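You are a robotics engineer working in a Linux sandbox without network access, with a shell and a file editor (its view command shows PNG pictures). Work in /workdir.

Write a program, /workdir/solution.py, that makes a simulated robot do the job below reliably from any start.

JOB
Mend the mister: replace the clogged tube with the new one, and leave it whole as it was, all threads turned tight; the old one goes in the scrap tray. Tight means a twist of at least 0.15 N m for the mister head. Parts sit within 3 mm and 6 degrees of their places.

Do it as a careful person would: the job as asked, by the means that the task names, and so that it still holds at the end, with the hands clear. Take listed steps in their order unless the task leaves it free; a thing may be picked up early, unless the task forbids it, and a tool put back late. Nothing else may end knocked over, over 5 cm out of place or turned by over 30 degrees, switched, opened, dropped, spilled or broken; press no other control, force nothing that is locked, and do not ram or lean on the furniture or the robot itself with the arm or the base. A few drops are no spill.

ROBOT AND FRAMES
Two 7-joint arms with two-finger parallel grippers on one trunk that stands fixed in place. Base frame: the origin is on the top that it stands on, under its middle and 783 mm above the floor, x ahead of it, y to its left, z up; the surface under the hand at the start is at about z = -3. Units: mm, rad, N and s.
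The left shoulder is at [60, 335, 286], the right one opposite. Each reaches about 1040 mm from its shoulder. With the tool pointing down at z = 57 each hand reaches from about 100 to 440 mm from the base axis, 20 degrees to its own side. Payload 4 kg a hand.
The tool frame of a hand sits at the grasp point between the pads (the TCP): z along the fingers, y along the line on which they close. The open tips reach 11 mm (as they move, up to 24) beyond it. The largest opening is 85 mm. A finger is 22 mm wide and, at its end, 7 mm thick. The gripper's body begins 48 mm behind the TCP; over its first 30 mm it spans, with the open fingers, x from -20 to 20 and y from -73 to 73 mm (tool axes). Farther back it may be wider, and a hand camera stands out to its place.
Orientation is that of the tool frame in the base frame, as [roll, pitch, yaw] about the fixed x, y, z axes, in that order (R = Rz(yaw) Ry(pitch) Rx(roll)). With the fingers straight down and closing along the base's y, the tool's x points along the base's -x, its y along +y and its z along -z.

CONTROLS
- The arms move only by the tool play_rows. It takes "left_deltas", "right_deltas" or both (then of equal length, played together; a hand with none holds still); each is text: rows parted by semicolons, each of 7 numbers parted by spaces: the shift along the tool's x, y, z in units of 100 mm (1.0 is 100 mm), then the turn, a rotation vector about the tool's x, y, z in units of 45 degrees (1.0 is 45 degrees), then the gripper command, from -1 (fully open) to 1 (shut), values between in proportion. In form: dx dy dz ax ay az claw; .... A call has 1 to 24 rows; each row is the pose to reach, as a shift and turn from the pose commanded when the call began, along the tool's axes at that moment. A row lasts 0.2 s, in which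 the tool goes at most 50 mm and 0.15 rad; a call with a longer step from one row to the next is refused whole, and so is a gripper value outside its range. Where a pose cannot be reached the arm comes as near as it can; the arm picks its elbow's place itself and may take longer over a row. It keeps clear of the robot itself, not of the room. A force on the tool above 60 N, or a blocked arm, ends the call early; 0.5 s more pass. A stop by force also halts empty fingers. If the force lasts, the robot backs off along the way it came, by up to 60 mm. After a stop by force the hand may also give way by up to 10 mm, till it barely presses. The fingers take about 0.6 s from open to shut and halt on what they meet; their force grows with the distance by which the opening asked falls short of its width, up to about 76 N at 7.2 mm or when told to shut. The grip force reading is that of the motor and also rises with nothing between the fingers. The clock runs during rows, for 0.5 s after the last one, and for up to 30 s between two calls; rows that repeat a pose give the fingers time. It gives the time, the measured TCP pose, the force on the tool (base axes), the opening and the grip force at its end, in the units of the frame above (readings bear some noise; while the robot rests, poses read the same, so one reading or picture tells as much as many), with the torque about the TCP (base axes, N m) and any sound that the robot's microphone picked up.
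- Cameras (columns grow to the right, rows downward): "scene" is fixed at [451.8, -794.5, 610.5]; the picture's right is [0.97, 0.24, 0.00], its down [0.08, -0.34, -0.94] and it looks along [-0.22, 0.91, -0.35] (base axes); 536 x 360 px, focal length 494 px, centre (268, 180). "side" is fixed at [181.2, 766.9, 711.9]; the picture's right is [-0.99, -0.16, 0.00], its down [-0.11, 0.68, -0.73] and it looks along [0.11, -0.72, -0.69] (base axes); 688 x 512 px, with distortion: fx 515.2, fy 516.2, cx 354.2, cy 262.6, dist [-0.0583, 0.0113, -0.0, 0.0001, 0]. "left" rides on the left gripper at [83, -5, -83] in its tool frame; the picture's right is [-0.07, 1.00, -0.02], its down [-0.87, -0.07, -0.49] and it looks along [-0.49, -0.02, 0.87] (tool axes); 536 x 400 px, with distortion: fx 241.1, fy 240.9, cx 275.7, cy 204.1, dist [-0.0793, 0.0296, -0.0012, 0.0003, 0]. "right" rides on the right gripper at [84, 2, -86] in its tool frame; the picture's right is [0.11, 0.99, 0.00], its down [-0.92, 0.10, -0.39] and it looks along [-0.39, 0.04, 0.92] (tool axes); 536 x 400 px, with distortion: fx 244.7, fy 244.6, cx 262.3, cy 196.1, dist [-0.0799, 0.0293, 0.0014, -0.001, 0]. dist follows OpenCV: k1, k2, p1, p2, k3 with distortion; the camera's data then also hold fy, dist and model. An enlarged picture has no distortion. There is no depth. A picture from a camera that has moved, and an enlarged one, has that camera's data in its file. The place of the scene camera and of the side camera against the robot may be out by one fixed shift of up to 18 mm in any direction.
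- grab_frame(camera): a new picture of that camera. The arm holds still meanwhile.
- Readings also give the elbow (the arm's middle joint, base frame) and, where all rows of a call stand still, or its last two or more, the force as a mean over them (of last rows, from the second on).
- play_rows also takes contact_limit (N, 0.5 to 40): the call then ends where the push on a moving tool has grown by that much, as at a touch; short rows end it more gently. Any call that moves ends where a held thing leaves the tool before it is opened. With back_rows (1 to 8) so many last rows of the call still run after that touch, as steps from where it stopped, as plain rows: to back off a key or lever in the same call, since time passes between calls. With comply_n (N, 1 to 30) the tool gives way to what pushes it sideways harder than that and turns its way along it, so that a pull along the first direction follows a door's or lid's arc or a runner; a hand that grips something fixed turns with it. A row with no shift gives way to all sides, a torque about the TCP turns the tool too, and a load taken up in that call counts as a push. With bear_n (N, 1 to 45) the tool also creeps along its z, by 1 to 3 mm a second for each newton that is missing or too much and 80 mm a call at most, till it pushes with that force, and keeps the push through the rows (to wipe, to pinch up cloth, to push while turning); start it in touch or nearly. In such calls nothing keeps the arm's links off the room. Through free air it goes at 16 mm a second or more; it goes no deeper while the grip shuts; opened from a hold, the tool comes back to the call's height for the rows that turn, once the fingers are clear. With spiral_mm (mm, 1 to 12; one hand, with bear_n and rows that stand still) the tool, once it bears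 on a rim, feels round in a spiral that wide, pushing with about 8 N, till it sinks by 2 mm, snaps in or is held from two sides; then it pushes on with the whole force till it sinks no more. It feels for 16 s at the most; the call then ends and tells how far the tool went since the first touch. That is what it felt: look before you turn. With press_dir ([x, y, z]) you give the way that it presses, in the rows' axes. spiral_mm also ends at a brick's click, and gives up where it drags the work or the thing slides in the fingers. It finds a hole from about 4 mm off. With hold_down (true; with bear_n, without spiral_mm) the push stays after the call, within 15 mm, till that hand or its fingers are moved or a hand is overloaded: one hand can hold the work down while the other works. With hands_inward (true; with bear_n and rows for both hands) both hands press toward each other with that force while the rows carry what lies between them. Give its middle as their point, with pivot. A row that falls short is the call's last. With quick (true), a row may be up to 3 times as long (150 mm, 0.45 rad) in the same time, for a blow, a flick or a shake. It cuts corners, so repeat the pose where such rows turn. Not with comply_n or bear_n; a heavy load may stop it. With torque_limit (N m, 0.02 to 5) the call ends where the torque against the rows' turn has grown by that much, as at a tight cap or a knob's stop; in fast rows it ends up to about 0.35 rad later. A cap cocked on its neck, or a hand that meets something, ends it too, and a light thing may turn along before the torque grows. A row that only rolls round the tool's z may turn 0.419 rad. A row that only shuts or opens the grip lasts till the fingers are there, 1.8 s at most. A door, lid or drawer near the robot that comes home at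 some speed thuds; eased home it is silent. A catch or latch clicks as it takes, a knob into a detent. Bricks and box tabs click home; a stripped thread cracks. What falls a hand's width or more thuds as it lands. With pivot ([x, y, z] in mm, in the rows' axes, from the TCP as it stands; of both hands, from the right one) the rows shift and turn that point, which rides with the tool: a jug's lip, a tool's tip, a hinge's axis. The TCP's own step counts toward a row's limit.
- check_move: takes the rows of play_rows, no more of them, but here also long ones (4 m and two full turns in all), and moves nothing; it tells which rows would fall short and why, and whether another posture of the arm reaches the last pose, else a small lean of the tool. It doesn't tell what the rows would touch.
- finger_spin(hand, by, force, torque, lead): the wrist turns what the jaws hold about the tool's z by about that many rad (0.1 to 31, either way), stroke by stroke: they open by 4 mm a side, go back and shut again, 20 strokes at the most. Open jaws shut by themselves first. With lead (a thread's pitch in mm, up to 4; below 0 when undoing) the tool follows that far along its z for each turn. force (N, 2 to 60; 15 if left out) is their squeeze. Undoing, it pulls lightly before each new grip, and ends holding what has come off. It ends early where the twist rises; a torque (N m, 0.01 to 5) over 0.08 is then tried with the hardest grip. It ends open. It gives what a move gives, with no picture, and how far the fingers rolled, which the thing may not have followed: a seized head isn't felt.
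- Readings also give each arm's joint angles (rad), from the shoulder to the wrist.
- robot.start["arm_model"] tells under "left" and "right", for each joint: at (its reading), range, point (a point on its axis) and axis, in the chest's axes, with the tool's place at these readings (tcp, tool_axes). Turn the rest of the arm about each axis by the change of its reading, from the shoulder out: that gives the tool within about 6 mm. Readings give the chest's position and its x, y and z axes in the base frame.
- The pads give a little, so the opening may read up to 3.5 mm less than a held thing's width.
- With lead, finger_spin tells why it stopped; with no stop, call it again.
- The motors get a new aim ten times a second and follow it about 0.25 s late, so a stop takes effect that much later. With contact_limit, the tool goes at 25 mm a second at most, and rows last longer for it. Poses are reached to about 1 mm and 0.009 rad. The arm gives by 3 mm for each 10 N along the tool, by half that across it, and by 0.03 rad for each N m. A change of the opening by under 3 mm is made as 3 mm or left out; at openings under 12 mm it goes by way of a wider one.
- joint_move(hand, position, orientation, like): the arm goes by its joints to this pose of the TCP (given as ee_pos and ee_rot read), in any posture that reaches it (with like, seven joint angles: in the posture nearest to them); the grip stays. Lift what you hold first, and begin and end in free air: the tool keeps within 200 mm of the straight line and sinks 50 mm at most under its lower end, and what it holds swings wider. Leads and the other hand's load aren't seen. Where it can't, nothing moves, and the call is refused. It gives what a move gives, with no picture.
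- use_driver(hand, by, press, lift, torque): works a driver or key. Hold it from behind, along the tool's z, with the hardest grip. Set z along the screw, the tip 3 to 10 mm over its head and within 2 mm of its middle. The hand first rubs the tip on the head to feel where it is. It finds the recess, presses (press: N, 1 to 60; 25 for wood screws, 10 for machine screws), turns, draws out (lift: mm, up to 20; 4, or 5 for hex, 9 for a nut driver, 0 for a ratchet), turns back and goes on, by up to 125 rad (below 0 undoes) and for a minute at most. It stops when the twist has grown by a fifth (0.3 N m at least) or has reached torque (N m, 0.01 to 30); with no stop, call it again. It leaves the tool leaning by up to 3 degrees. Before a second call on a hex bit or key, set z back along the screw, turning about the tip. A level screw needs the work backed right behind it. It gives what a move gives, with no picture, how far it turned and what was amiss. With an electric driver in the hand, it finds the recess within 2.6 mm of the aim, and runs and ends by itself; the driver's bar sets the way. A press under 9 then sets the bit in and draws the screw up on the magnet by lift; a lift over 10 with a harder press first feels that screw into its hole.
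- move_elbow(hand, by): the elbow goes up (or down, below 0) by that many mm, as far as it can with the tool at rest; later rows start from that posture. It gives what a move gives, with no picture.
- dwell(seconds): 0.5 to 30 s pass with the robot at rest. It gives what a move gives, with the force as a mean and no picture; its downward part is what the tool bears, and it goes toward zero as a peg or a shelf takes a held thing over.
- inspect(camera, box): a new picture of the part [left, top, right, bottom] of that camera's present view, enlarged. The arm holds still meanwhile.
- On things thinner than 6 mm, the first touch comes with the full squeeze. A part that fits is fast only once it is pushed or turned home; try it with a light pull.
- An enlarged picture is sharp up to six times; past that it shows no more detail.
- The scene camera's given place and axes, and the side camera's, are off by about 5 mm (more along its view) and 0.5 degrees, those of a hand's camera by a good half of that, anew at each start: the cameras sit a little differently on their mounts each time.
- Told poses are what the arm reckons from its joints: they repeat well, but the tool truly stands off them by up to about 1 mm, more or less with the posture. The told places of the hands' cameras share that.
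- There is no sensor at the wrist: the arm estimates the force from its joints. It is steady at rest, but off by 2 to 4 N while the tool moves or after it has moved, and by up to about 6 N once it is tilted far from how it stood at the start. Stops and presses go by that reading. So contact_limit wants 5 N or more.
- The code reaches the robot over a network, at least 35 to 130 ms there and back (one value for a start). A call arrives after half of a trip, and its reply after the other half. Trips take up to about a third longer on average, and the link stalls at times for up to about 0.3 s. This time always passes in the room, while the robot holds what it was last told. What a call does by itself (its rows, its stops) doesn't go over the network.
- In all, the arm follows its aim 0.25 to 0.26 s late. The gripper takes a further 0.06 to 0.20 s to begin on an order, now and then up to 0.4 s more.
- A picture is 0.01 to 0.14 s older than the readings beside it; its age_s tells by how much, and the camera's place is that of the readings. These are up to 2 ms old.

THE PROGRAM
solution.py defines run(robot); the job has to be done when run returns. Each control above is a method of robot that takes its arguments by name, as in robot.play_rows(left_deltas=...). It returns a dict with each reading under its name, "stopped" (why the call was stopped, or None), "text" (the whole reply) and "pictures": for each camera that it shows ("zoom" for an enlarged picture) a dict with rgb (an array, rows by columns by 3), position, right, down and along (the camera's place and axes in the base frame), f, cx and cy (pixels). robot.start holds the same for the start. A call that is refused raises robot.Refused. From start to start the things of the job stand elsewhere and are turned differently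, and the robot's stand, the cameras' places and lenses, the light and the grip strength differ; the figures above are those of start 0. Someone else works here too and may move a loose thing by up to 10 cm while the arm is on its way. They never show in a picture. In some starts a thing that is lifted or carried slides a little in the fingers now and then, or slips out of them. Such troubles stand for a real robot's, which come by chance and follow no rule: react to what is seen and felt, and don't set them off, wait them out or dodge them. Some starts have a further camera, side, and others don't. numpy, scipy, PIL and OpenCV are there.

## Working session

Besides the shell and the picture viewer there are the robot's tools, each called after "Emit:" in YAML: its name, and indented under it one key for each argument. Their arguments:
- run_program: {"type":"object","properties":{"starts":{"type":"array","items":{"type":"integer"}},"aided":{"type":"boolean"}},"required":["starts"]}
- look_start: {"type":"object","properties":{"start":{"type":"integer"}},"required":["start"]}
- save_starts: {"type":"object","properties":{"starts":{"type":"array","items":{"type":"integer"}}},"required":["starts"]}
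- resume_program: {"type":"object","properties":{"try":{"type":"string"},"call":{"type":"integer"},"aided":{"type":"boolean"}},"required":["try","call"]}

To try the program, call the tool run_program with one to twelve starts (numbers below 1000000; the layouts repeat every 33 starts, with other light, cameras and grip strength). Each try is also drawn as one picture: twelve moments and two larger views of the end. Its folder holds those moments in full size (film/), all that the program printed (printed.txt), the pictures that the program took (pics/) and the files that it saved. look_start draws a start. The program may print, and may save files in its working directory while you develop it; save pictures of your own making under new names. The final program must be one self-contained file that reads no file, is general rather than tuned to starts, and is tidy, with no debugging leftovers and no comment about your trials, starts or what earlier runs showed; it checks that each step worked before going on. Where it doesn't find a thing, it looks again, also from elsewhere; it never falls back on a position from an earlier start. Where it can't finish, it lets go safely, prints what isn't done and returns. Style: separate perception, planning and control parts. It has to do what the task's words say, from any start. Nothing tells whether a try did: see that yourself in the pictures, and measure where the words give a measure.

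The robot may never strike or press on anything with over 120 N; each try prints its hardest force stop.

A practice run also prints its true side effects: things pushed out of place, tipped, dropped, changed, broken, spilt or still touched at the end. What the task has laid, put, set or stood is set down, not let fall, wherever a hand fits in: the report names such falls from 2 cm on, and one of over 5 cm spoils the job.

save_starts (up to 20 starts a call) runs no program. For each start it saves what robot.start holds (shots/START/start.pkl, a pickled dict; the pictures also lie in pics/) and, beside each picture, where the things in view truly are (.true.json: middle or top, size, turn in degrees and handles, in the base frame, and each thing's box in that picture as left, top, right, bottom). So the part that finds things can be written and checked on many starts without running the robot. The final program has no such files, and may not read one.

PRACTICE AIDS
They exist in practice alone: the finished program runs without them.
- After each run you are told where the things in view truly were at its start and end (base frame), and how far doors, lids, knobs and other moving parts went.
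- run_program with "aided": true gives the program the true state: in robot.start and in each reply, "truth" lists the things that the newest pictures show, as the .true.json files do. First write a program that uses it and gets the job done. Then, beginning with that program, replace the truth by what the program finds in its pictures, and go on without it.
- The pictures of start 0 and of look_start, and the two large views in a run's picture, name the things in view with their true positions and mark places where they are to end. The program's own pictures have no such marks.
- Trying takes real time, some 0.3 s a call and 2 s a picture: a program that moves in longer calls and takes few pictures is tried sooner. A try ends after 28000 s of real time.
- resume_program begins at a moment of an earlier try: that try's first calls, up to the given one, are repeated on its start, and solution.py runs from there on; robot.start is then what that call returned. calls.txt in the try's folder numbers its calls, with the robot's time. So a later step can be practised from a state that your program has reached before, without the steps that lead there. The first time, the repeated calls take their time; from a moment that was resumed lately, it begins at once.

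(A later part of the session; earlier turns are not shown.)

```bash
cd /workdir && cat src/5_job.py
```

```text
# =================================================================== the job

ATTEMPTS, MOST_STROKES = 5, 8
FIT_FORCE = 40.0
HEAD_OPENING, STUB_OPENING = 46.0, 32.0
STOP_TWIST, FINAL_TWIST = 0.35, 0.6
# Leans of the hand against a tube, in degrees, with their costs; below 0 its camera sees little of the tube.
LAYING_LEANS = {38: 0, 50: 0, 65: 0, -38: 2.5, -50: 2.5, -65: 2.5}
FITTING_LEANS = {0: 0, 20: 0.5, 40: 1.5, 65: 3, 90: 4.5, -20: 4, -40: 5, -65: 6}


class Job:
    """The steps of the repair.  Each begins from what is seen and held, so it can be tried again."""

    def __init__(self, robot):
        self.link = Link(robot)
        self.left, self.right = Hand(self.link, "left"), Hand(self.link, "right")
        self.scene = Scene()
        self.room = Room(self.scene, self.left.pose)
        self.eyes = Eyes(self.link, self.scene, self.left, self.right)
        self.hold, self.jammed = None, False

    # ---- going, looking and gripping

    def plan(self, hand, **options):
        return Planner(self.room, hand, self.right if hand is self.left else self.left, **options)

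    def go(self, hand, choices, what, wrist=None, **options):
        """Take the hand to the beginning of the best of these (route, cost) choices, and give that route."""
        planner = self.plan(hand)
        for route, posture in self.plan(hand, **options).best(choices, wrist):
            way = planner.way(posture)
            if way is not None:
                hand.travel(way, planner.as_rows(way, route))
                hand.settle(route[0])
                return route
        raise Trouble(f"there is no room to {what}")

    def seek(self, thing):
        """Find a thing, from where the hands are or else from other places."""
        if self.right.held:
            self.right.return_to(self.hold)
        places = lookouts((self.left if thing.pose is None else thing).pose[:3, 3], self.scene.table, self.left.held)
        while not self.eyes.locate(thing):
            if not places:
                raise Trouble(f"the {thing.name} is not to be seen")
            try:
                self.go(self.left, places.pop(0), "look")
            except Trouble:
                continue
        self.room.admit(thing)

    def reach(self, hand, thing, choices, what, **options):
        """Go before a thing, following it if it has been moved; gives the route as the thing stands now."""
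        for _ in range(ATTEMPTS):
            route, before = self.go(hand, choices(), what, **options), thing.pose
            self.seek(thing)
            route = thing.pose @ np.linalg.inv(before) @ route
            distance, angle = apart(hand.pose, route[0])
            if distance < 12 and angle < 0.2:
                hand.settle(route[0])
                return route
        raise Trouble(f"the {thing.name} does not stay in its place")

    def grip(self, hand, thing, choices, opening, width, **options):
        """Close the fingers on a thing of this width; gives the route: hover, grip and what follows."""
        hand.set_opening(opening)
        route = self.reach(hand, thing, choices, f"grip the {thing.name}", **options)
        hand.feel(route[1])
        if apart(hand.pose, route[1])[0] < 4:
            hand.set_opening(0)
            if abs(hand.width - width) < 4.5:
                hand.take(thing)
                return route
            hand.set_opening(opening)
        hand.move(route[0])
        raise Trouble(f"the fingers missed the {thing.name}")

    def bring(self, choices, what, target=None, **options):
        """Carry the held thing to the beginning of the best of these routes of its own; gives the tool's route."""
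        left = self.left
        for _ in range(ATTEMPTS):
            grasp = left.grasp
            if target:
                route = self.reach(left, target, partial(for_tool, choices, grasp), what, **options)
            else:
                route = self.go(left, for_tool(choices, grasp), what, **options)
            self.eyes.check_grasp(left)
            route = route @ grasp @ np.linalg.inv(left.grasp)
            if apart(grasp, left.grasp)[1] < 0.15:
                left.settle(route[0])
                return route
        raise Trouble(f"the {left.held.name} does not stay still in the fingers")

    def lower(self, goal, beyond):
        """Lower the held thing to a tool pose and on until it touches.  Gives how far above the pose that was."""
        left = self.left
        if not left.feel(shifted(goal, 6 * Z)):
            left.feel(shifted(goal, -beyond * Z), step=1.2, force=6)
        return left.height - goal[2, 3]

    def put_down(self, route, beyond, opening):
        """Lower the held thing along its route and let it go, unless it meets something on the way."""
        if self.lower(route[1], beyond) > 14:
            self.left.move(route[0])
            raise Trouble(f"something is in the way of the {self.left.held.name}")
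        self.let_go(opening)

    def put_in(self, route, slack, complaint):
        """Lower the held thing into or over the neck, feeling for the way if it stops more than `slack` too high."""
        left = self.left
        if slack < self.lower(route[1], 4) < 25:
            left.feel_round(10)
        if left.height - route[1][2, 3] > slack:
            left.move(route[0])
            raise Trouble(complaint)

    def let_go(self, opening):
        """Open the left hand and draw it clear."""
        left = self.left
        left.release(opening)
        left.move(shifted(backed(left.aim, 25), (HOVER - 25) * Z))

    # ---- the steps

    def find_things(self):
        scene = self.scene
        self.go(self.right, right_lookout(scene.table), "look at the table", wrist=0.0)
        self.go(self.left, lookouts(LOOKOUT, scene.table, None)[0], "look at the table")
        if not scene.known():
            mister = Thing("mister", bottle_shape(capped=True))
            self.seek(mister)
            scene.bottle.pose, scene.scale = mister.pose, float(mister.scale)
        self.seek(scene.head)
        self.eyes.measure_mister()
        scene.old_tube.pose = scene.bottle.at_height(TUBE_SEAT)
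        for thing in (scene.holder, scene.new_tube, scene.tray):
            self.seek(thing)
        self.eyes.map_table()
        self.room.enclose()

    def hold_bottle(self):
        scene, bottle = self.scene, self.scene.bottle
        self.grip(self.right, bottle, partial(bottle_grips, bottle), FULL_OPENING, 2 * BOTTLE_RADIUS * scene.scale - 1.5,
                  ignore=[bottle, scene.head])
        self.hold = self.right.pose
        self.seek(scene.head)

    def grip_head(self, sense):
        """Grip the head from above, ready for half a turn in this sense (1 tightens, -1 undoes, 0 for none)."""
        left, scene = self.left, self.scene
        if left.held:
            self.let_go(max(HEAD_OPENING, left.width + 12))
        return self.grip(left, scene.head, partial(shroud_grips, scene.head, sense), HEAD_OPENING, HEAD_WIDTH * scene.scale,
                         ignore=[scene.head, scene.bottle, *scene.tubes])

    def unscrew_head(self):
        """Undo the head by half turns until a light pull lifts it off."""
        left = self.left
        for count in range(MOST_STROKES):
            self.grip_head(-1)
            left.roll(-np.pi, ROW_JOINT_STEP, PITCH * self.scene.scale)
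            if count > 3 or self.scene.height_on(self.scene.head, self.scene.bottle) > THREAD_START - 2:
                seat = left.aim
                if not left.feel(backed(seat, 9), step=1.5, force=6) and not left.feel(backed(seat, 50)):
                    return
                left.feel(seat, step=1.5)
        raise Trouble("the mister head does not come off")

    def park_head(self):
        left, scene = self.left, self.scene
        if not left.held:
            self.seek(scene.head)
        if scene.on_axis(scene.head, scene.bottle):
            self.unscrew_head()
        if left.held:
            route = self.bring(lambda grasp: parking_places(scene), "stand the mister head")
            scene.spot_flaws += np.linalg.norm(scene.spots[:, :2] - scene.head.position[:2], axis=1) < 50
            self.put_down(route, 10, HEAD_OPENING)
        self.seek(scene.old_tube)
        self.eyes.align_bottle(scene.old_tube)

    def pick_tube(self, tube, leans, onward, **options):
        """Take a tube by its stub, with the lean that best suits its onward routes, and lift it."""
        left, scene = self.left, self.scene
        leans = {np.radians(lean): cost for lean, cost in leans.items()}
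        for lean in leans:
            grasp = np.linalg.inv(stub_grip(tube, lean))
            leans[lean] += self.plan(left, load=(tube, grasp), **options).rate(for_tool(onward, grasp))[0].min()
        route = self.grip(left, tube, partial(tube_picks, tube, leans), STUB_OPENING, 2 * STUB_RADIUS * tube.scale,
                          ignore=[tube] + [home for home in (scene.bottle, scene.holder) if scene.on_axis(tube, home)])
        if left.feel(shifted(route[1], 16 * Z), step=2, force=FIT_FORCE) or left.feel(route[2], force=12):
            left.feel(route[1])
            self.let_go(STUB_OPENING)
            raise Trouble(f"the {tube.name} is caught")

    def scrap_old_tube(self):
        left, scene = self.left, self.scene
        tube, lays = scene.old_tube, partial(tray_lays, scene.tray, scene.old_tube)
        if left.held is not tube:
            self.seek(tube)
            if scene.in_tray(tube):
                return
            self.pick_tube(tube, LAYING_LEANS, lays, opening=LAY_OPENING)
        route = self.bring(lays, "lay the tube in the tray", scene.tray, opening=LAY_OPENING)
        self.put_down(route, 1, LAY_OPENING)
        tube.pose = tube.lying()
        self.seek(tube)
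        if not scene.in_tray(tube):
            raise Trouble("the clogged tube does not lie in the tray")

    def fit_new_tube(self):
        left, scene = self.left, self.scene
        tube, ways_in = scene.new_tube, lambda grasp: insertions(scene.bottle, TUBE_SEAT, NECK_TOP + 14)
        if left.held is not tube:
            self.seek(tube)
            if scene.seated(tube, TUBE_SEAT):
                return
            self.pick_tube(tube, FITTING_LEANS, ways_in, ignore=[scene.bottle])
        route = self.bring(ways_in, "put the tube in", scene.bottle, ignore=[scene.bottle])
        self.put_in(route, 9, "the new tube does not go into the bottle")
        left.feel(shifted(left.aim, (route[1][2, 3] - 9 - left.height) * Z), step=1.2, force=FIT_FORCE)
        left.move(shifted(left.aim, (left.height - left.aim[2, 3]) * Z))
        self.let_go(STUB_OPENING)
        self.seek(tube)
        if not scene.seated(tube, TUBE_SEAT):
            raise Trouble("the new tube does not sit in the neck")

    def tighten_by_half_a_turn(self, quick):
        """Turn the held head in.  Tells whether it came tight: then the twist has been built up to its final value."""
        left = self.left
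        slack = np.clip(left.twist, 0, 0.2)
        for angle in [np.pi] if quick else [np.pi / 3] * 3:
            stopped = left.roll(angle, angle / 23, PITCH * self.scene.scale, torque_limit=STOP_TWIST)
            if stopped or left.twist - slack > STOP_TWIST:
                for _ in range(15):
                    if left.twist - slack < FINAL_TWIST:
                        left.roll(0.014, 0.01)
                if left.twist - slack > STOP_TWIST:
                    return True
        return False

    def put_head_on(self):
        """Set the head on the neck.  Tells whether the hand holds it over its axis, ready to turn it."""
        left, scene = self.left, self.scene
        head, bottle = scene.head, scene.bottle
        if not left.held and tilt_of(head.pose) < 0.6:
            left.move(self.grip_head(0)[0])
        elif not left.held:
            width = 2 * COLLAR_RADIUS * scene.scale
            left.move(self.grip(left, head, partial(collar_grips, head), width + 12, width, ignore=[head])[2])
        route = self.bring(lambda grasp: insertions(bottle, THREAD_START, TUBE_SEAT + TUBE_LENGTH + 10, on_tool_axis(grasp)),
                           "put the head on", bottle, ignore=[bottle, scene.new_tube])
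        self.put_in(route, 3.6 * scene.scale, "the mister head does not go onto the neck")
        return on_tool_axis(left.grasp)

    def screw_head_on(self):
        left, scene = self.left, self.scene
        if self.jammed:
            self.unscrew_head()
            self.jammed = False
        if not left.held:
            self.seek(scene.head)
        fresh = not scene.on_axis(scene.head, scene.bottle)
        ready = fresh and self.put_head_on()
        for count in range(MOST_STROKES):
            if count or not ready:
                self.grip_head(1)
            if self.tighten_by_half_a_turn(quick=fresh and count < 3):
                break
        else:
            raise Trouble("the mister head does not come tight")
        self.let_go(HEAD_OPENING)
        self.seek(scene.head)
        self.jammed = not scene.seated(scene.head, HEAD_SEAT)
        if self.jammed:
            raise Trouble("the mister head came tight before it was home")

    def clear_hands(self):
        right = self.right
        if right.held:
            right.return_to(self.hold)
            right.release(FULL_OPENING)
            right.move(shifted(right.aim, 8 * Z - HOVER * level(azimuth_of(right.aim[:3, 2]))), step=12)

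    def give_up(self):
        """Put down what the left hand holds, and take both hands clear."""
        left = self.left
        try:
            if left.held:
                left.feel(shifted(left.aim, (self.scene.table - left.height) * Z))
                self.let_go(left.width + 20)
            self.clear_hands()
        except Trouble as trouble:
            print(f"The hands are not clear: {trouble}.")


def run(robot):
    job = Job(robot)
    steps = [("find the things", job.find_things),
             ("hold the bottle", job.hold_bottle),
             ("take the head off", job.park_head),
             ("put the clogged tube in the scrap tray", job.scrap_old_tube),
             ("put the new tube in", job.fit_new_tube),
             ("screw the head on tight", job.screw_head_on),
             ("let go of the bottle", job.clear_hands)]
    for number, (name, step) in enumerate(steps):
        for _ in range(ATTEMPTS):
            try:
                step()
                break
            except Trouble as trouble:
                print(f"Trying to {name}: {trouble}.")
        else:
            job.give_up()
            print("Not done: " + "; ".join(name for name, _ in steps[number:]) + ".")
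            return
    print("Done: the new tube is in, the head is tight and the clogged tube lies in the scrap tray.")
```

```bash
cd /workdir && cat src/0_geometry.py src/1_shapes.py
```

```text
"""Mend the mister: swap its clogged dip tube for the new one.

The right hand holds the bottle from the side.  The left hand unscrews the
head and stands it on the table, lays the clogged tube in the scrap tray, puts
the new tube in the bottle and screws the head on until it is tight.

Parts: geometry, shapes, perception, planning, control, the job.
Units are mm, rad and N; a pose is a 4 x 4 matrix in the base frame.
"""
from functools import partial
from itertools import product

import cv2
import numpy as np
from scipy.sparse.csgraph import dijkstra
from scipy.spatial import ConvexHull
from scipy.spatial.distance import cdist
from scipy.spatial.transform import Rotation


class Trouble(Exception):
    """A step did not work out; it may be tried again."""


# ================================================================== geometry

X, Y, Z = np.eye(3)
TURN = 2 * np.pi


def unit(v):
    return v / np.maximum(np.linalg.norm(v, axis=-1, keepdims=True), 1e-9)


def level(azimuth):
    """The level unit vector with this azimuth."""
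    return np.array([np.cos(azimuth), np.sin(azimuth), 0.0])


def azimuth_of(v):
    return np.arctan2(v[1], v[0])


def pose(position=(0, 0, 0), turn=(0, 0, 0)):
    """The pose with this position and rotation vector."""
    result = np.eye(4)
    result[:3, :3] = cv2.Rodrigues(np.asarray(turn, float))[0]
    result[:3, 3] = position
    return result


def frame(position, y_axis, z_axis):
    """The pose with this position and these y and z axes."""
    result = np.eye(4)
    result[:3] = np.column_stack([np.cross(y_axis, z_axis), y_axis, z_axis, position])
    return result


def pointing(position, azimuth, dip):
    """A tool pose that points along an azimuth, dipping, with its camera above or ahead."""
    return frame(position, level(azimuth - np.pi / 2), level(azimuth) * np.cos(dip) - Z * np.sin(dip))


def shifted(start, shift):
    result = start.copy()
    result[..., :3, 3] += shift
    return result


def place(where, points):
    """Points given in the frame of a pose (or of a stack of poses), in the outer frame."""
    return points @ np.swapaxes(where[..., :3, :3], -1, -2) + where[..., None, :3, 3]


def offset(start, end):
    """The shift and rotation vector from one pose to another, in the axes of the first."""
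    step = np.linalg.inv(start) @ end
    return step[:3, 3], Rotation.from_matrix(step[:3, :3]).as_rotvec()


def apart(start, end):
    """The distance and the angle between two poses."""
    return tuple(np.linalg.norm(part) for part in offset(start, end))


def tilt_of(where):
    return np.arccos(np.clip(where[2, 2], -1, 1))


def straight(start, end, step, angle_step=0.12):
    """Evenly spaced poses from after the start up to the end."""
    shift, turn = offset(start, end)
    count = int(max(np.linalg.norm(shift) / step, np.linalg.norm(turn) / angle_step)) + 1
    return [start @ pose(shift * k / count, turn * k / count) for k in range(1, count + 1)]


# ==================================================================== shapes
# Nominal sizes.  The mister, its tubes and the holder share one scale, which is measured.

BOTTLE_RADIUS, BOTTLE_WALL_TOP, NECK_TOP = 29.0, 80.0, 128.0
HEAD_HEIGHT, HEAD_WIDTH, NOZZLE_REACH, COLLAR_RADIUS = 60.0, 24.0, 51.5, 18.2
HEAD_SEAT, THREAD_START, PITCH = 115.0, 122.0, 3.0
TUBE_LENGTH, FLANGE_TOP, FLANGE_RADIUS, STUB_RADIUS, FILTER_RADIUS = 139.0, 121.0, 13.0, 6.0, 6.0
TUBE_SEAT, HOLDER_SEAT = 10.0, 5.7
TRAY_SIZE, TRAY_WALL, TRAY_FLOOR = np.array([177.0, 67.0, 30.0]), 3.5, 4.0


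def lathe(*profile):
    """The corners of a solid of revolution with these (radius, height) rings."""
    angles = np.arange(36) * TURN / 36
    return np.array([(r * np.cos(a), r * np.sin(a), z) for r, z in profile for a in angles])


def slab(half_width, outline, bevel=0.0):
    """The corners of an (x, z) outline drawn out along y, with bevelled sides."""
    outline = np.array(outline, float)
    middle, half = (outline.max(0) + outline.min(0)) / 2, np.ptp(outline, axis=0) / 2
    layers = [(half_width - bevel, outline), (half_width, middle + (outline - middle) * (1 - bevel / half))]
    return np.array([(x, side * y, z) for y, layer in layers for x, z in layer for side in (-1, 1)])


class Piece:
    """A convex, evenly coloured piece of a thing, with sample points along its edges."""

    def __init__(self, colour, corners):
        hull = ConvexHull(corners)
        self.colour, self.corners = colour, corners[hull.vertices]
        self.planes = np.unique(hull.equations.round(5), axis=0)
        random = np.random.default_rng(0)
        samples = []
        for face, k in product(range(len(hull.simplices)), range(3)):
            other = hull.neighbors[face, k]
            normals = hull.equations[[face, other], :3]
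            if other > face and normals[0] @ normals[1] < 1 - 1e-6:
                a, b = corners[np.delete(hull.simplices[face], k)]
                length = np.linalg.norm(b - a)
                samples += [(a + (b - a) * t / length, (b - a) / length, *normals)
                            for t in np.arange(random.uniform(0, 1.5), length, 1.5)]
        self.points, self.tangents, *self.normals = np.array(samples).transpose(1, 0, 2)
        self.middle = (corners.min(0) + corners.max(0)) / 2
        self.spokes = random.choice(self.points, 10) - self.middle


class Shape:
    """Convex pieces for seeing a thing, and balls (x, y, z, radius) for keeping clear of it.

    `mark` numbers its bulkiest piece; `rests` are the tilts about x, in degrees, at which it can rest on a table.
    """

    def __init__(self, pieces, balls, mark=0, rests=(0,)):
        self.pieces = [Piece(*piece) for piece in pieces]
        self.balls, self.mark = np.array(balls, float), self.pieces[mark]
        self.corners = np.vstack([piece.corners for piece in self.pieces])
        self.round = not self.balls[:, :2].any()
        self.rests = [pose(turn=X * np.radians(tilt)) for tilt in rests]


def collar():
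    return lathe((COLLAR_RADIUS, 0), (COLLAR_RADIUS, 17), (17.3, 21.5))


def bottle_shape(capped):
    top = ("white", collar() + Z * HEAD_SEAT) if capped else ("green", lathe((13.6, 108), (13.9, 126), (12.8, 128)))
    return Shape([("green", lathe((26.5, 0), (29, 2.5), (29, 80), (27.6, 84.8), (13.6, 108.6))), top],
                 [(0, 0, z, 30) for z in range(5, 81, 15)] + [(0, 0, 104, 18), (0, 0, 116, 16)])


def head_shape():
    shroud = [(37.5, 60), (39.7, 58), (39.5, 42), (13, 36), (-14, 36), (-20, 37.3), (-22.6, 40.5), (-13, 58), (-8, 60)]
    return Shape([("white", collar()),
                  ("white", lathe((11.5, 21), (11.5, 37))),
                  ("white", slab(12, shroud, 1.2)),
                  ("green", slab(7.8, [(38, 43.2), (50.2, 43.2), (51.2, 44.2), (51.2, 57.7), (50.2, 58.7), (38, 58.7)], 1)),
                  ("green", slab(5.4, [(25.7, 41), (34, 42), (44.2, 7), (40.2, 5.7)]))],
                 [(0, 0, 15, 21), (-8, 0, 46, 16), (10, 0, 48, 16), (28, 0, 49, 16), (44, 0, 51, 12),
                  (33, 0, 29, 8), (38, 0, 18, 7), (41, 0, 10, 6)],
                 mark=2, rests=(0, 98, -98, 180))


def tube_shape(colour, filter_colour):
    return Shape([(filter_colour, lathe((3.6, 0), (6, 2.5), (6, 11), (3.5, 13.5))),
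                  (colour, lathe((2.5, 12), (2.5, 97))),
                  (colour, lathe((3, 96), (9, 105.5), (9, 118.5))),
                  (colour, lathe((13, 118), (13, 121))),
                  (colour, lathe((6, 120.5), (6, 136.5), (4.6, 139)))],
                 [(0, 0, z, 6) for z in range(6, 100, 9)] + [(0, 0, 108, 9), (0, 0, 119, 13), (0, 0, 133, 6)],
                 mark=2, rests=(86.6,))


def holder_shape():
    return Shape([("tan", lathe((24, 0), (24, 84), (22, 86)))], [(0, 0, z, 26) for z in range(6, 77, 14)])


def tray_shape():
    (x, y, top), r = TRAY_SIZE * (0.5, 0.5, 1), TRAY_WALL / 2 + 0.5
    corners = np.vstack([lathe((6, 0), (6, top)) + (u, v, 0) for u in (6 - x, x - 6) for v in (6 - y, y - 6)])
    rim = [(along, side * (y - r)) for along in np.linspace(r - x, x - r, 26) for side in (-1, 1)]
    rim += [(side * (x - r), across) for across in np.linspace(r - y, y - r, 14)[1:-1] for side in (-1, 1)]
    return Shape([("red", corners)], [(*point, top - r, r) for point in rim])


class Thing:
    """A shape at a scale, and where it is believed to be (None while that is not known)."""

    def __init__(self, name, shape, scale=1.0, where=None):
        self.name, self.shape, self.scale, self.pose = name, shape, scale, where

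    @property
    def position(self):
        return self.pose[:3, 3]

    def at_height(self, height):
        """The thing's own frame, moved up its axis by a nominal height."""
        return self.pose @ pose(Z * height * self.scale)

    def balls(self, where):
        balls = self.shape.balls
        return np.column_stack([place(where, balls[:, :3] * self.scale), balls[:, 3] * np.max(self.scale)])

    def upright(self):
        """The thing's pose with its tilt taken out, about the middle of its bulkiest piece."""
        middle = pose(self.shape.mark.middle * self.scale)
        return pose((self.pose @ middle)[:3, 3], Z * azimuth_of(self.pose[:3, 0])) @ np.linalg.inv(middle)

    def lying(self):
        """The thing's pose once it has tipped over about its origin, the way it leans, and come to rest."""
        hinge = unit(np.cross(Z, self.pose[:3, 2]))
        return pose(self.position, hinge * (tilt_of(self.shape.rests[0]) - tilt_of(self.pose))) @ shifted(self.pose, -self.position)

    def shift_to(self, where):
        """How far the thing at another pose would stand out from where it is."""
        return cdist(self.balls(where), self.balls(self.pose)).min(1).max()

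    def solids(self):
        """For each piece, the planes that bound it in the base frame."""
        to_shape = np.linalg.inv(self.pose * np.append(np.ones(3) * self.scale, 1))
        return [piece.planes @ to_shape for piece in self.shape.pieces]


class Scene:
    """What is known of the table and of the things of the job."""

    def __init__(self):
        self.table = -5.0
        self.bottle = Thing("bottle", bottle_shape(capped=False))
        self.head = Thing("mister head", head_shape())
        self.old_tube = Thing("clogged tube", tube_shape("brown", "brown"))
        self.new_tube = Thing("new tube", tube_shape("white", "blue"))
        self.holder = Thing("tube holder", holder_shape())
        self.tray = Thing("scrap tray", tray_shape(), np.ones(3))
        self.tubes = (self.old_tube, self.new_tube)
        self.parts = (self.head, *self.tubes)
        self.spots = self.spot_flaws = None

    @property
    def scale(self):
        return self.bottle.scale

    @scale.setter
    def scale(self, value):
        for thing in (self.bottle, self.head, self.old_tube, self.new_tube, self.holder):
            thing.scale = value

    def known(self):
        return [thing for thing in (self.bottle, self.holder, self.tray, *self.parts) if thing.pose is not None]

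    def seats(self, part):
        """The stands that a part may sit on, each with the nominal height at which it would."""
        seats = {self.head: [(self.bottle, HEAD_SEAT)], self.old_tube: [(self.bottle, TUBE_SEAT)],
                 self.new_tube: [(self.holder, HOLDER_SEAT), (self.bottle, TUBE_SEAT)]}
        return seats.get(part, [])

    def height_on(self, thing, home):
        """The nominal height of a thing's origin in the frame of the bottle or holder."""
        return offset(home.pose, thing.pose)[0][2] / self.scale

    def on_axis(self, thing, home):
        """Whether a thing stands on or in the bottle or holder."""
        relative = np.linalg.inv(home.pose) @ thing.pose
        return np.hypot(*relative[:2, 3]) < 22 and tilt_of(relative) < 0.5 and relative[2, 3] < (NECK_TOP + 8) * self.scale

    def seated(self, thing, seat):
        """Whether a thing sits straight on the bottle, at the nominal height of its seat."""
        relative = np.linalg.inv(self.bottle.at_height(NECK_TOP)) @ thing.at_height(NECK_TOP - seat)
        return np.hypot(*relative[:2, 3]) < 6 and relative[2, 3] < 2.7 and tilt_of(relative) < np.radians(6)

    def in_tray(self, tube):
        ends = place(np.linalg.inv(self.tray.pose) @ tube.pose, np.outer([0, TUBE_LENGTH * tube.scale], Z))
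        return (np.abs(ends) < TRAY_SIZE * self.tray.scale * (0.5, 0.5, 1.2)).all()


def finger_reach(opening):
    """How far the finger tips reach beyond the TCP at an opening."""
    return np.sqrt(57.0 ** 2 - (opening / 2 - 5.5) ** 2) - 32.6


def finger_balls(opening):
    """Balls that cover the fingers' pads, in the tool frame."""
    tip, y = finger_reach(opening), opening / 2
    one = [(x, y + 3.5, tip - back, 4) for x in (-7.5, 0, 7.5) for back in (3.5, 11, 19, 27, 35)]
    one += [(0, y + 7, tip - back, 7) for back in (14, 24, 34)]
    return np.array([(x, side * y, z, r) for x, y, z, r in one for side in (-1, 1)])


def gripper_balls(opening):
    """Balls that cover the finger links, the gripper's body and its cameras, in the tool frame."""
    tip, y = finger_reach(opening), opening / 2
    link = [(y + 8, tip - 45), *np.linspace((y + 22, tip - 50), (54 + opening / 10, -66 - opening / 5), 4)]
    half = [(x, *point, 10) for point in link for x in (-10, 10)] + [(0, 22, -70, 24), (60, 25, -148, 26)]
    middle = [(85, 0, -97, 21), (55, 0, -112, 14), (-40, 0, -88, 19), (-40, 0, -104, 19)]
    middle += [(0, 0, -back, 42) for back in (120, 145, 175, 205, 240, 275)]
    return np.array([(x, side * y, z, r) for x, y, z, r in half for side in (-1, 1)] + middle)
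```

```bash
cd /workdir && cat src/2_perception.py
```

```text
# ================================================================ perception

# The ranges of warmth, greenness and lightness of each colour, as logarithms against white.
COLOURS = {"white": ((-0.25, 0.12), (-0.04, 0.07), (-0.9, 9)),
           "green": ((-0.7, 0.15), (0.28, 9), (-9, 9)),
           "red": ((0.55, 9), (-9, -0.22), (-9, 9)),
           "tan": ((0.25, 0.9), (0, 0.22), (-1.4, 9)),
           "brown": ((0.25, 0.9), (-0.08, 0.16), (-2.2, 0)),
           "blue": ((-9, -0.8), (-0.1, 0.25), (-1.2, 9))}
COLOUR_SLACK = np.float32([0.12, 0.06, 0.3])
LEAST_EVIDENCE, CLEAR_EVIDENCE = 0.22, 0.38
TABLE_GRID = np.array(list(product(range(20, 660, 4), range(-260, 800, 4), [0.0])))


def tones(rgb):
    red, green, blue = np.moveaxis(np.log(rgb + 8), -1, 0)
    return np.stack([red - blue, green - (red + blue) / 2, (red + green + blue) / 3], -1)


def white_point(rgb):
    """The tone of a picture's light, nearly grey parts."""
    samples, white = tones(rgb[::4, ::4]).reshape(-1, 3), np.zeros(3)
    for slack in (0.35, 0.25, 0.15, 0.15):
        cast = (samples - white)[:, :2] / (slack, slack / 2)
        white = np.average(samples, 0, np.exp(2 * samples[:, 2] - (cast ** 2).sum(1) / 2))
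    return np.float32(white)


class View:
    """One picture from a hand's camera, in which points of the base frame can be looked up."""

    def __init__(self, picture, tool, balls):
        self.rgb = cv2.GaussianBlur(np.float32(picture["rgb"]), (0, 0), 0.7)
        self.eye, self.tool = np.array(picture["position"], float), tool
        self.axes = np.array([picture[axis] for axis in ("right", "down", "along")], float)
        self.focal = np.array([picture["f"], picture.get("fy", picture["f"])])
        self.centre = np.array([picture["cx"], picture["cy"]]) - 0.5
        self.distortion = picture.get("dist", np.zeros(5))
        self.white = np.zeros(3)
        self.balls = balls[np.linalg.norm(balls[:, :3] - self.eye, axis=1) > balls[:, 3] + 15]

    def calibrate(self, error, white):
        self.eye, self.white = self.eye + self.tool[:3, :3] @ error, np.float32(white)

    def pixels(self, points):
        """Where the points show, and which of them lie within the picture."""
        x, y, depth = np.moveaxis((points - self.eye) @ self.axes.T, -1, 0)
        x, y = (np.clip(value / np.maximum(depth, 1), -3, 3) for value in (x, y))
        (k1, k2, p1, p2, k3), r2 = self.distortion, x * x + y * y
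        radial = 1 + r2 * (k1 + r2 * (k2 + r2 * k3)) + 2 * (p1 * y + p2 * x)
        pixels = self.centre + self.focal * np.stack([x * radial + p2 * r2, y * radial + p1 * r2], -1)
        return pixels, (depth > 10) & (r2 < 4) & ((pixels > 1) & (pixels + 2 < self.rgb.shape[1::-1])).all(-1)

    def colours(self, points):
        """The colours seen at a table of points, and which of the points lie within the picture."""
        pixels, within = self.pixels(points)
        return cv2.remap(self.rgb, np.float32(pixels), None, cv2.INTER_LINEAR, borderMode=cv2.BORDER_REPLICATE), within

    def likeness(self, rgb, ranges):
        """From 0 to 1: how well colours of this picture lie within ranges of tone."""
        tone, ranges = tones(rgb) - self.white, np.float32(ranges)
        return np.exp(-(tone - np.clip(tone, ranges[..., 0], ranges[..., 1])) ** 2 @ COLOUR_SLACK ** -2 / 2)

    def border(self, inner, outer, ranges):
        """How clearly each inner point shows a thing's colour, and the outer point that goes with it something else."""
        (inside, within), (outside, _) = self.colours(inner), self.colours(outer)
        contrast = 5 * np.linalg.norm(inside - outside, axis=-1) / (inside.mean(-1) + 40)
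        return within * edge_strength(contrast, self.likeness(inside, ranges), self.likeness(outside, ranges))

    def entry(self, planes, points):
        """Where the lines of sight to the points enter a solid, as shares of their lengths; infinite where they miss it."""
        closing = (points - self.eye) @ planes[:, :3].T + 1e-9
        share = -(planes @ (*self.eye, 1)) / closing
        first, last = np.where(closing < 0, share, 0).max(1), np.where(closing > 0, share, np.inf).min(1)
        return np.where(first < last, first, np.inf)

    def sees(self, points, solids):
        """Which of the points lie within the picture, and behind neither a hand nor one of the solids."""
        rays, centres = points - self.eye, self.balls[:, :3] - self.eye
        along = unit(rays) @ centres.T
        overlap = along ** 2 + (self.balls[:, 3] + 1.5) ** 2 - (centres ** 2).sum(1)
        blocked = (overlap > 0) & (along > 0) & (along - np.sqrt(np.abs(overlap)) < np.linalg.norm(rays, axis=1)[:, None])
        seen = self.pixels(points)[1] & ~blocked.any(1)
        for planes in solids:
            seen[seen] = self.entry(planes, points[seen]) > 1
        return seen


def mounting_error(view, opening):
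    """How far a hand's camera sits from its told place, in tool axes, found from the light sides of the finger pads."""
    inner, outer, near, far = 1.2, 7.5, 2.5, 37.5
    marks = [(y, back, outward, 0, y == inner or back > 14)
             for back in np.linspace(6, 35, 15) for y, outward in ((inner, -1), (outer, 1))]
    marks += [(y, back, 0, outward, False)
              for y in np.linspace(inner + 1, outer - 1, 8) for back, outward in ((near, 1.8), (far, -1.3))]
    marks = np.array([(11, side * (opening / 2 + y), finger_reach(opening) - back, 0, side * dy, dz, darker)
                      for y, back, dy, dz, darker in marks for side in (-1, 1)])
    points, outward, darker_outside = marks[:, :3], marks[:, 3:6], marks[:, 6] > 0
    error, grid = np.zeros(3), np.array(list(product(range(-8, 9), repeat=3)))
    for step, span in ((1.1, 1.0), (0.25, 0.5), (0.06, 0.4)):
        errors = error + grid * step
        inside, outside = (np.log(view.colours(place(view.tool, points + way * outward - errors[:, None]))[0].mean(-1) + 15)
                           for way in (-span, span))
        contrast = np.where(darker_outside, inside - outside, np.abs(inside - outside))
        error = errors[np.tanh(contrast / 0.4).sum(1).argmax()]
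    return error


def outline(thing, view, others=None):
    """The points of a thing's outline, with their outward normals, colours and weights; long straight runs weigh less.

    Given the solids of the other things, only those points that the view shows.
    """
    parts, solids, turn = [], thing.solids(), thing.pose[:3, :3]
    eye = (view.eye - thing.position) @ turn / thing.scale
    for piece in thing.shape.pieces:
        facing = [((piece.points - eye) * normal).sum(1) for normal in piece.normals]
        rim = facing[0] * facing[1] < 0
        points = place(thing.pose, piece.points[rim] * thing.scale)
        normals = np.cross(piece.tangents[rim] @ turn.T, unit(points - view.eye))
        normals *= np.sign((normals @ turn * sum(piece.normals)[rim]).sum(1, keepdims=True))
        beside = points + 0.8 * unit(normals)
        seen = (np.linalg.norm(normals, axis=1) > 0.1) & (others is None or view.sees(beside, others))
        for other, planes in zip(thing.shape.pieces, solids):
            if other is not piece:
                seen &= view.entry(planes, beside) > (9 if other.colour == piece.colour else 1)
        parts.append((points[seen], normals[seen], np.tile(COLOURS[piece.colour], (seen.sum(), 1, 1))))
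    points, normals, colours = (np.concatenate(part) for part in zip(*parts))
    lengths, normals = 1.5 * np.linalg.norm(normals, axis=1), unit(normals)
    heights = normals @ points.T
    in_line = (normals @ normals.T > 0.97) & (np.abs(heights - np.diag(heights)[:, None]) < 1.5)
    return points, normals, colours, lengths / np.sqrt(1 + in_line @ lengths / 8)


def edge_strength(contrast, inside, outside):
    """From 0 to 1: how like a thing's edge a step of this contrast is, given how its two sides match the thing's colour."""
    return contrast ** 2 / (contrast ** 2 + 1) * (0.2 + 0.8 * inside) * (1 - 0.5 * outside)


def edges_across(view, points, normals, colours, pixel, reach):
    """The four likeliest edges along each normal: how far out they lie, in mm, and how like that colour's edge they are."""
    step = np.maximum(0.7 * pixel, reach / 18)[:, None]
    line = points[:, None] + (step * np.arange(-21, 22))[..., None] * normals[:, None]
    aside = np.cross(normals, unit(points - view.eye))[:, None] * pixel[:, None, None]
    rgb, within = (np.mean(part, 0) for part in zip(*(view.colours(line + k * aside) for k in (-1.3, 0, 1.3))))
    like = view.likeness(rgb, colours[:, None])
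    change = np.linalg.norm(rgb[:, 3:-1] - rgb[:, 1:-3], axis=-1)
    before, here, after = change[:, :-2], change[:, 1:-1], change[:, 2:]
    inside, outside = np.maximum(like[:, :-6], like[:, 1:-5]), np.minimum(like[:, 5:-1], like[:, 6:])
    strength = edge_strength(12 * here / (rgb[:, 3:-3].mean(-1) + 40), inside, outside)
    strength *= (here > before) & (here >= after) & (within[:, 3:-3] == 1)
    places = step * (np.arange(-18, 19) + np.clip((after - before) / np.maximum(2 * here - before - after, 1e-6), -1, 1) / 2)
    best = np.argsort(-strength * np.exp(-(places / reach[:, None]) ** 2), axis=1)[:, :4]
    return np.take_along_axis(places, best, 1), np.take_along_axis(strength, best, 1)


class Guess(Thing):
    """A pose that a thing may have, to be fitted to the pictures.

    `doubt` gives the spreads of three shifts, three turns (in degrees) and the scale, about the `pivot` frame.
    After the fit, `support` is the share of the outline that lies on fitting edges, and `seen` its length in pixels.
    """

    def __init__(self, thing, where, doubt, pivot=None):
        super().__init__(thing.name, thing.shape, thing.scale, where)
        self.pivot = pose(self.balls(where)[:, :3].mean(0)) if pivot is None else pivot
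        self.doubt = np.array([*doubt[:3], *np.radians(doubt[3:6]), *[doubt[6]] * np.size(thing.scale)])
        self.support = self.seen = 0.0

    @property
    def evidence(self):
        """The support, less what so short an outline might have by chance."""
        return self.support - 1.5 / np.sqrt(self.seen + 1)

    def measure(self, views, others, state, share):
        """For the outline's points: their rates of change with the state, their edges, their pixel sizes and lengths."""
        parts, count = [], len(self.doubt)
        for k, view in enumerate(views):
            points, normals, colours, lengths = outline(self, view, others)
            if len(points) < 5:
                continue
            pixel = (points - view.eye) @ view.axes[2] / view.focal[0]
            stretch = (normals @ self.pose[:3, :3]) * ((points - self.position) @ self.pose[:3, :3])
            moves = [normals @ self.pivot[:3, :3], np.cross(points - self.pivot[:3, 3], normals) @ self.pivot[:3, :3],
                     stretch if np.ndim(self.scale) else stretch.sum(1, keepdims=True)]
            rates, own = np.zeros((len(points), len(state))), slice(count + 3 * k, count + 3 * k + 3)
            rates[:, :count] = np.hstack(moves) * self.doubt
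            rates[:, own] = normals * (0.3 + 0.005 * np.linalg.norm(points.mean(0) - view.tool[:3, 3]))
            points = points + normals * (rates[:, own] @ state[own])[:, None]
            reach = np.maximum(2.5 * share * np.linalg.norm(rates, axis=1), 3 * pixel + 1)
            parts.append((rates, *edges_across(view, points, normals, colours, pixel, reach), pixel, lengths, reach))
        return [np.concatenate(part) for part in zip(*parts)]

    def fit(self, views, others):
        """Move to where the outline best lies on edges.  Each view may be off by a little, too."""
        state, random = np.zeros(len(self.doubt) + 3 * len(views)), np.random.default_rng(0)
        for share in (1, 0.4, 0.15, 0):
            measured = self.measure(views, others, state, share)
            if not measured:
                self.support = self.seen = 0.0
                return self
            rates, places, strengths, pixel, lengths, reach = measured
            sharp = np.hypot(0.9 * pixel, 0.5)
            weights = lengths / sharp

            def matches(steps, blur):
                misses = (places - (steps @ rates.T)[..., None]) / blur[:, None]
                return strengths / (1 + misses ** 2 / 4) ** 2

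            def ranked(steps, blur):
                return steps[np.argsort(((state + steps) ** 2).sum(1) / 2 - 0.3 * matches(steps, blur).max(-1) @ weights)]

            steps = random.normal(0, 1, (300 if share else 1, len(state))) * share * (np.arange(len(state)) < len(self.doubt))
            steps = np.vstack([0 * state, ranked(steps * rates.any(0), np.maximum(sharp, reach / 8))[:6]])
            for blur in np.maximum(sharp, np.outer([1 / 8, 1 / 8, 1 / 12, 1 / 16, 0, 0], reach)):
                found = matches(steps, blur)
                targets = np.take_along_axis(places[None], found.argmax(-1)[..., None], -1)
                pulls = rates.T * (0.3 * found.max(-1) * weights / blur ** 2)[:, None]
                steps = np.linalg.solve(pulls @ rates + np.eye(len(state)), pulls @ targets - state[:, None])[..., 0]
            step = ranked(steps, sharp)[0]
            state += step
            change = step[:len(self.doubt)] * self.doubt
            self.pose = self.pivot @ pose(change[:3], change[3:6]) @ np.linalg.inv(self.pivot) @ self.pose
            self.pivot = self.pivot @ pose(change[:3])
            self.scale = self.scale * (1 + change[6:].reshape(np.shape(self.scale)))
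            self.support, self.seen = np.average(matches(step, 1.3 * sharp).max(-1), weights=weights), weights.sum()
        return self


def search_table(thing, turn, table, view, others):
    """The few likeliest poses of a thing that rests anywhere on the table, turned like this and then any way round."""
    shape, mark = thing.shape, thing.shape.mark
    rest = turn @ pose(-mark.middle * thing.scale)
    spots = TABLE_GRID + Z * (table - place(rest, shape.corners * thing.scale)[:, 2].min())
    spots = spots[view.sees(spots, [])]
    yaws = [0.0]
    if tilt_of(turn) or not shape.round:
        yaws = np.arange(72) * TURN / 72
        ring = lathe((np.ptp(place(turn, mark.corners), axis=0)[:2].min() / 2 + 9, 0))[::2]
        salience = view.border(spots[:, None], spots[:, None] + ring, COLOURS[mark.colour]).mean(1)
        spots = spots[np.argsort(-salience)[:4000]]
        spots = spots[view.sees(spots, others)][:2000]
    rays = spots - view.eye
    bearings = np.tile(np.eye(4), (len(spots), 1, 1))
    bearings[:, :3] = np.dstack([Rotation.from_rotvec(np.outer(azimuth_of(rays.T), Z)).as_matrix(), spots])
    slants = np.round(np.arccos(-unit(rays)[:, 2]) / 0.2)
    scores, poses = [np.zeros(0)], [np.zeros((0, 4, 4))]
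    for slant, yaw in product(np.unique(slants), yaws):
        alike = bearings[slants == slant] @ pose(turn=Z * yaw) @ rest
        typical = alike[np.argsort(np.linalg.norm(rays[slants == slant], axis=1))[len(alike) // 2]]
        points, normals, colours, weights = outline(Thing(thing.name, shape, thing.scale, typical), view)
        run = weights.cumsum()
        some = np.searchsorted(run, np.linspace(0, run[-1], 48))
        inner, outer = (place(alike @ np.linalg.inv(typical), (points + out * normals)[some]) for out in (-2.5, 4))
        scores.append(view.border(inner, outer, colours[some]).mean(1))
        poses.append(alike)
    chosen = []
    for where in np.concatenate(poses)[np.argsort(-np.concatenate(scores))[:600]]:
        if len(chosen) < 3 and all(cdist(thing.balls(where), thing.balls(other)).min(1).max() > 20 for other in chosen):
            chosen.append(where)
    return chosen


class Eyes:
    """Keeps the scene up to date from the cameras of the two hands."""

    def __init__(self, link, scene, left, right):
        self.link, self.scene, self.hands = link, scene, (left, right)
        self.calibrations = {left: [], right: []}
        self.views, self.readings, self.found = [], None, {}

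    def look(self):
        """Take new pictures, unless nothing has been done since the last ones."""
        if self.readings is self.link.readings:
            return
        self.views, self.found = [], {}
        balls = np.vstack([hand.balls for hand in self.hands])
        for hand, calibrations in self.calibrations.items():
            view = View(self.link.call("grab_frame", camera=hand.side)["pictures"][hand.side], hand.pose, balls)
            if hand.width > 80 or not calibrations:
                calibrations.append([mounting_error(view, hand.width), white_point(view.rgb)])
            view.calibrate(*np.median(calibrations, 0))
            self.views.append(view)
        self.readings = self.link.readings

    def riders(self, stand):
        """The things that stand on, or lie in, the bottle, holder or tray."""
        scene = self.scene
        parts = [part for part in scene.known() if part in scene.parts and part is not self.hands[0].held]
        if stand.pose is None or stand in scene.parts:
            return []
        return [part for part in parts if (scene.in_tray(part) if stand is scene.tray else scene.on_axis(part, stand))]

    def solids_but(self, *things):
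        return [planes for other in self.scene.known() if other not in (*things, self.scene.tray) for planes in other.solids()]

    def best_of(self, thing, guesses):
        """Fit the guesses, each with the thing's riders moved along, and give the best."""
        riders = self.riders(thing)
        others = self.solids_but(thing, *riders)
        for guess in guesses:
            back = thing.pose @ np.linalg.inv(guess.pose) if riders else None
            guess.fit(self.views, others + [planes @ back for rider in riders for planes in rider.solids()])
        return max(guesses + [Guess(thing, np.eye(4), np.zeros(7))], key=lambda guess: guess.evidence)

    def believe(self, thing, guess):
        """Take a guess for the truth; a free thing that leans no more than the fit may err stands upright."""
        where = guess.upright() if tilt_of(guess.pose) < 0.06 and thing is not self.hands[0].held else guess.pose
        for rider in self.riders(thing):
            rider.pose = where @ np.linalg.inv(thing.pose) @ rider.pose
        thing.pose, thing.scale = where, guess.scale
        for hand in self.hands:
            if hand.held is thing:
                hand.take(thing)

    def expected(self, thing):
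        """Guesses for a thing where it was, and where it belongs."""
        scene, guesses = self.scene, []
        if thing.pose is not None:
            tilt = 3 if thing in scene.parts else 0
            guesses.append(Guess(thing, thing.pose, (4, 4, 0.3 if thing is self.hands[1].held else 3, tilt, tilt, 6, 0)))
        for stand, seat in scene.seats(thing):
            turned = spins(stand.at_height(seat + 1), 1 if thing.shape.round else 15)
            guesses += [Guess(thing, where, (2, 2, 3.5, 2, 2, 8, 0), stand.at_height(NECK_TOP)) for where in turned]
        return guesses

    def elsewhere(self, thing):
        """Guesses for a thing anywhere on the table."""
        scene, others = self.scene, self.solids_but(thing, *self.riders(thing))
        size = 0.04 if not scene.known() or thing is scene.tray and thing.pose is None else 0
        return [Guess(thing, where, (6, 6, 2 if scene.known() else 4, *[6 * bool(tilt_of(turn))] * 2, 8, size))
                for turn in thing.shape.rests for where in search_table(thing, turn, scene.table, self.views[0], others)]

    def find(self, thing, wanted):
        """Find a thing in the present pictures.  One that isn't wanted is followed only if it has plainly moved."""
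        if not self.found.get(thing, False) and (wanted or thing not in self.found):
            guesses = self.expected(thing)
            guess = self.best_of(thing, guesses[:1])
            if guess.evidence < CLEAR_EVIDENCE or thing.pose is None:
                gone = guess.seen > 100 and guess.support < 0.3
                if wanted or gone:
                    guess = max(guess, self.best_of(thing, guesses[1:]), key=lambda guess: guess.evidence)
                if (wanted or gone) and guess.evidence < CLEAR_EVIDENCE and thing is not self.hands[1].held:
                    other = self.best_of(thing, self.elsewhere(thing))
                    if other.evidence > max(guess.evidence, LEAST_EVIDENCE) + 0.05:
                        guess = other
            self.found[thing] = wanted and guess.evidence > LEAST_EVIDENCE
            if self.found[thing] or guess.evidence > CLEAR_EVIDENCE and thing.shift_to(guess.pose) > 7:
                self.believe(thing, guess)
        return self.found[thing]

    def measure_mister(self):
        """Settle the common scale and the table's height from the bottle and the head in the present pictures."""
        scene = self.scene
        things = scene.bottle, scene.head
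        for size in (0.04, 0.04, 0.03, 0):
            guesses = [self.best_of(thing, [Guess(thing, thing.pose, (4, 4, 4, 0, 0, 6, size))]) for thing in things]
            for thing, guess in zip(things, guesses):
                thing.pose = guess.pose
            scene.scale = float(np.mean([guess.scale for guess in guesses]))
        scene.table = scene.bottle.position[2]

    def align_bottle(self, tube):
        """Take the bottle's pose from a tube seated in it: that shows the height better than the bottle's own outline."""
        if self.scene.on_axis(tube, self.scene.bottle):
            self.scene.bottle.pose = tube.upright() @ pose(-Z * TUBE_SEAT * tube.scale)
            self.hands[1].take(self.scene.bottle)

    def locate(self, thing):
        """Look for a thing, and see to it that the others still stand where they did.  Tells whether it was found."""
        self.look()
        for other in self.scene.known():
            if other is not thing and other is not self.hands[0].held and other not in self.scene.tubes:
                self.find(other, wanted=False)
        return self.find(thing, wanted=True)

    def check_grasp(self, hand):
        """See how the held thing sits between the pads; it may have slid along them."""
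        self.look()
        thing, pads = hand.held, hand.pose @ pose(Z * (finger_reach(hand.width) - 8))
        steady = self.best_of(thing, [Guess(thing, thing.pose, (2.5, 0.7, 2.5, 0.8, 1, 0.8, 0), pads)])
        swung = self.best_of(thing, [Guess(thing, pads @ pose(turn=Y * slip) @ np.linalg.inv(pads) @ thing.pose,
                                           (4, 0.7, 4, 1.5, 6, 1.5, 0), pads) for slip in (0, -0.25, 0.25, -0.5, 0.5)])
        guess = swung if swung.evidence > steady.evidence + 0.05 * (thing.shift_to(steady.pose) < 3) else steady
        if guess.evidence > LEAST_EVIDENCE:
            self.believe(thing, guess)

    def map_table(self):
        """Note the spots among the things of the job, and how far each is from being bare and dark."""
        self.look()
        scene, view = self.scene, self.views[0]
        far, side = np.max([thing.position[:2] for thing in scene.known()], 0)
        spots = np.array(list(product(np.arange(130, far + 50, 15), np.arange(scene.bottle.position[1], side + 15, 15), [scene.table])))
        around = spots[:, None] + lathe((20, 0), (45, 0))[::3]
        hidden = ~view.sees(around.reshape(-1, 3), self.solids_but()).reshape(len(spots), -1)
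        light = view.likeness(view.colours(around)[0], ((-9, 9), (-9, 9), (-0.2, 9)))
        scene.spots, scene.spot_flaws = spots, np.where(hidden, 0.5, light).mean(1)
```

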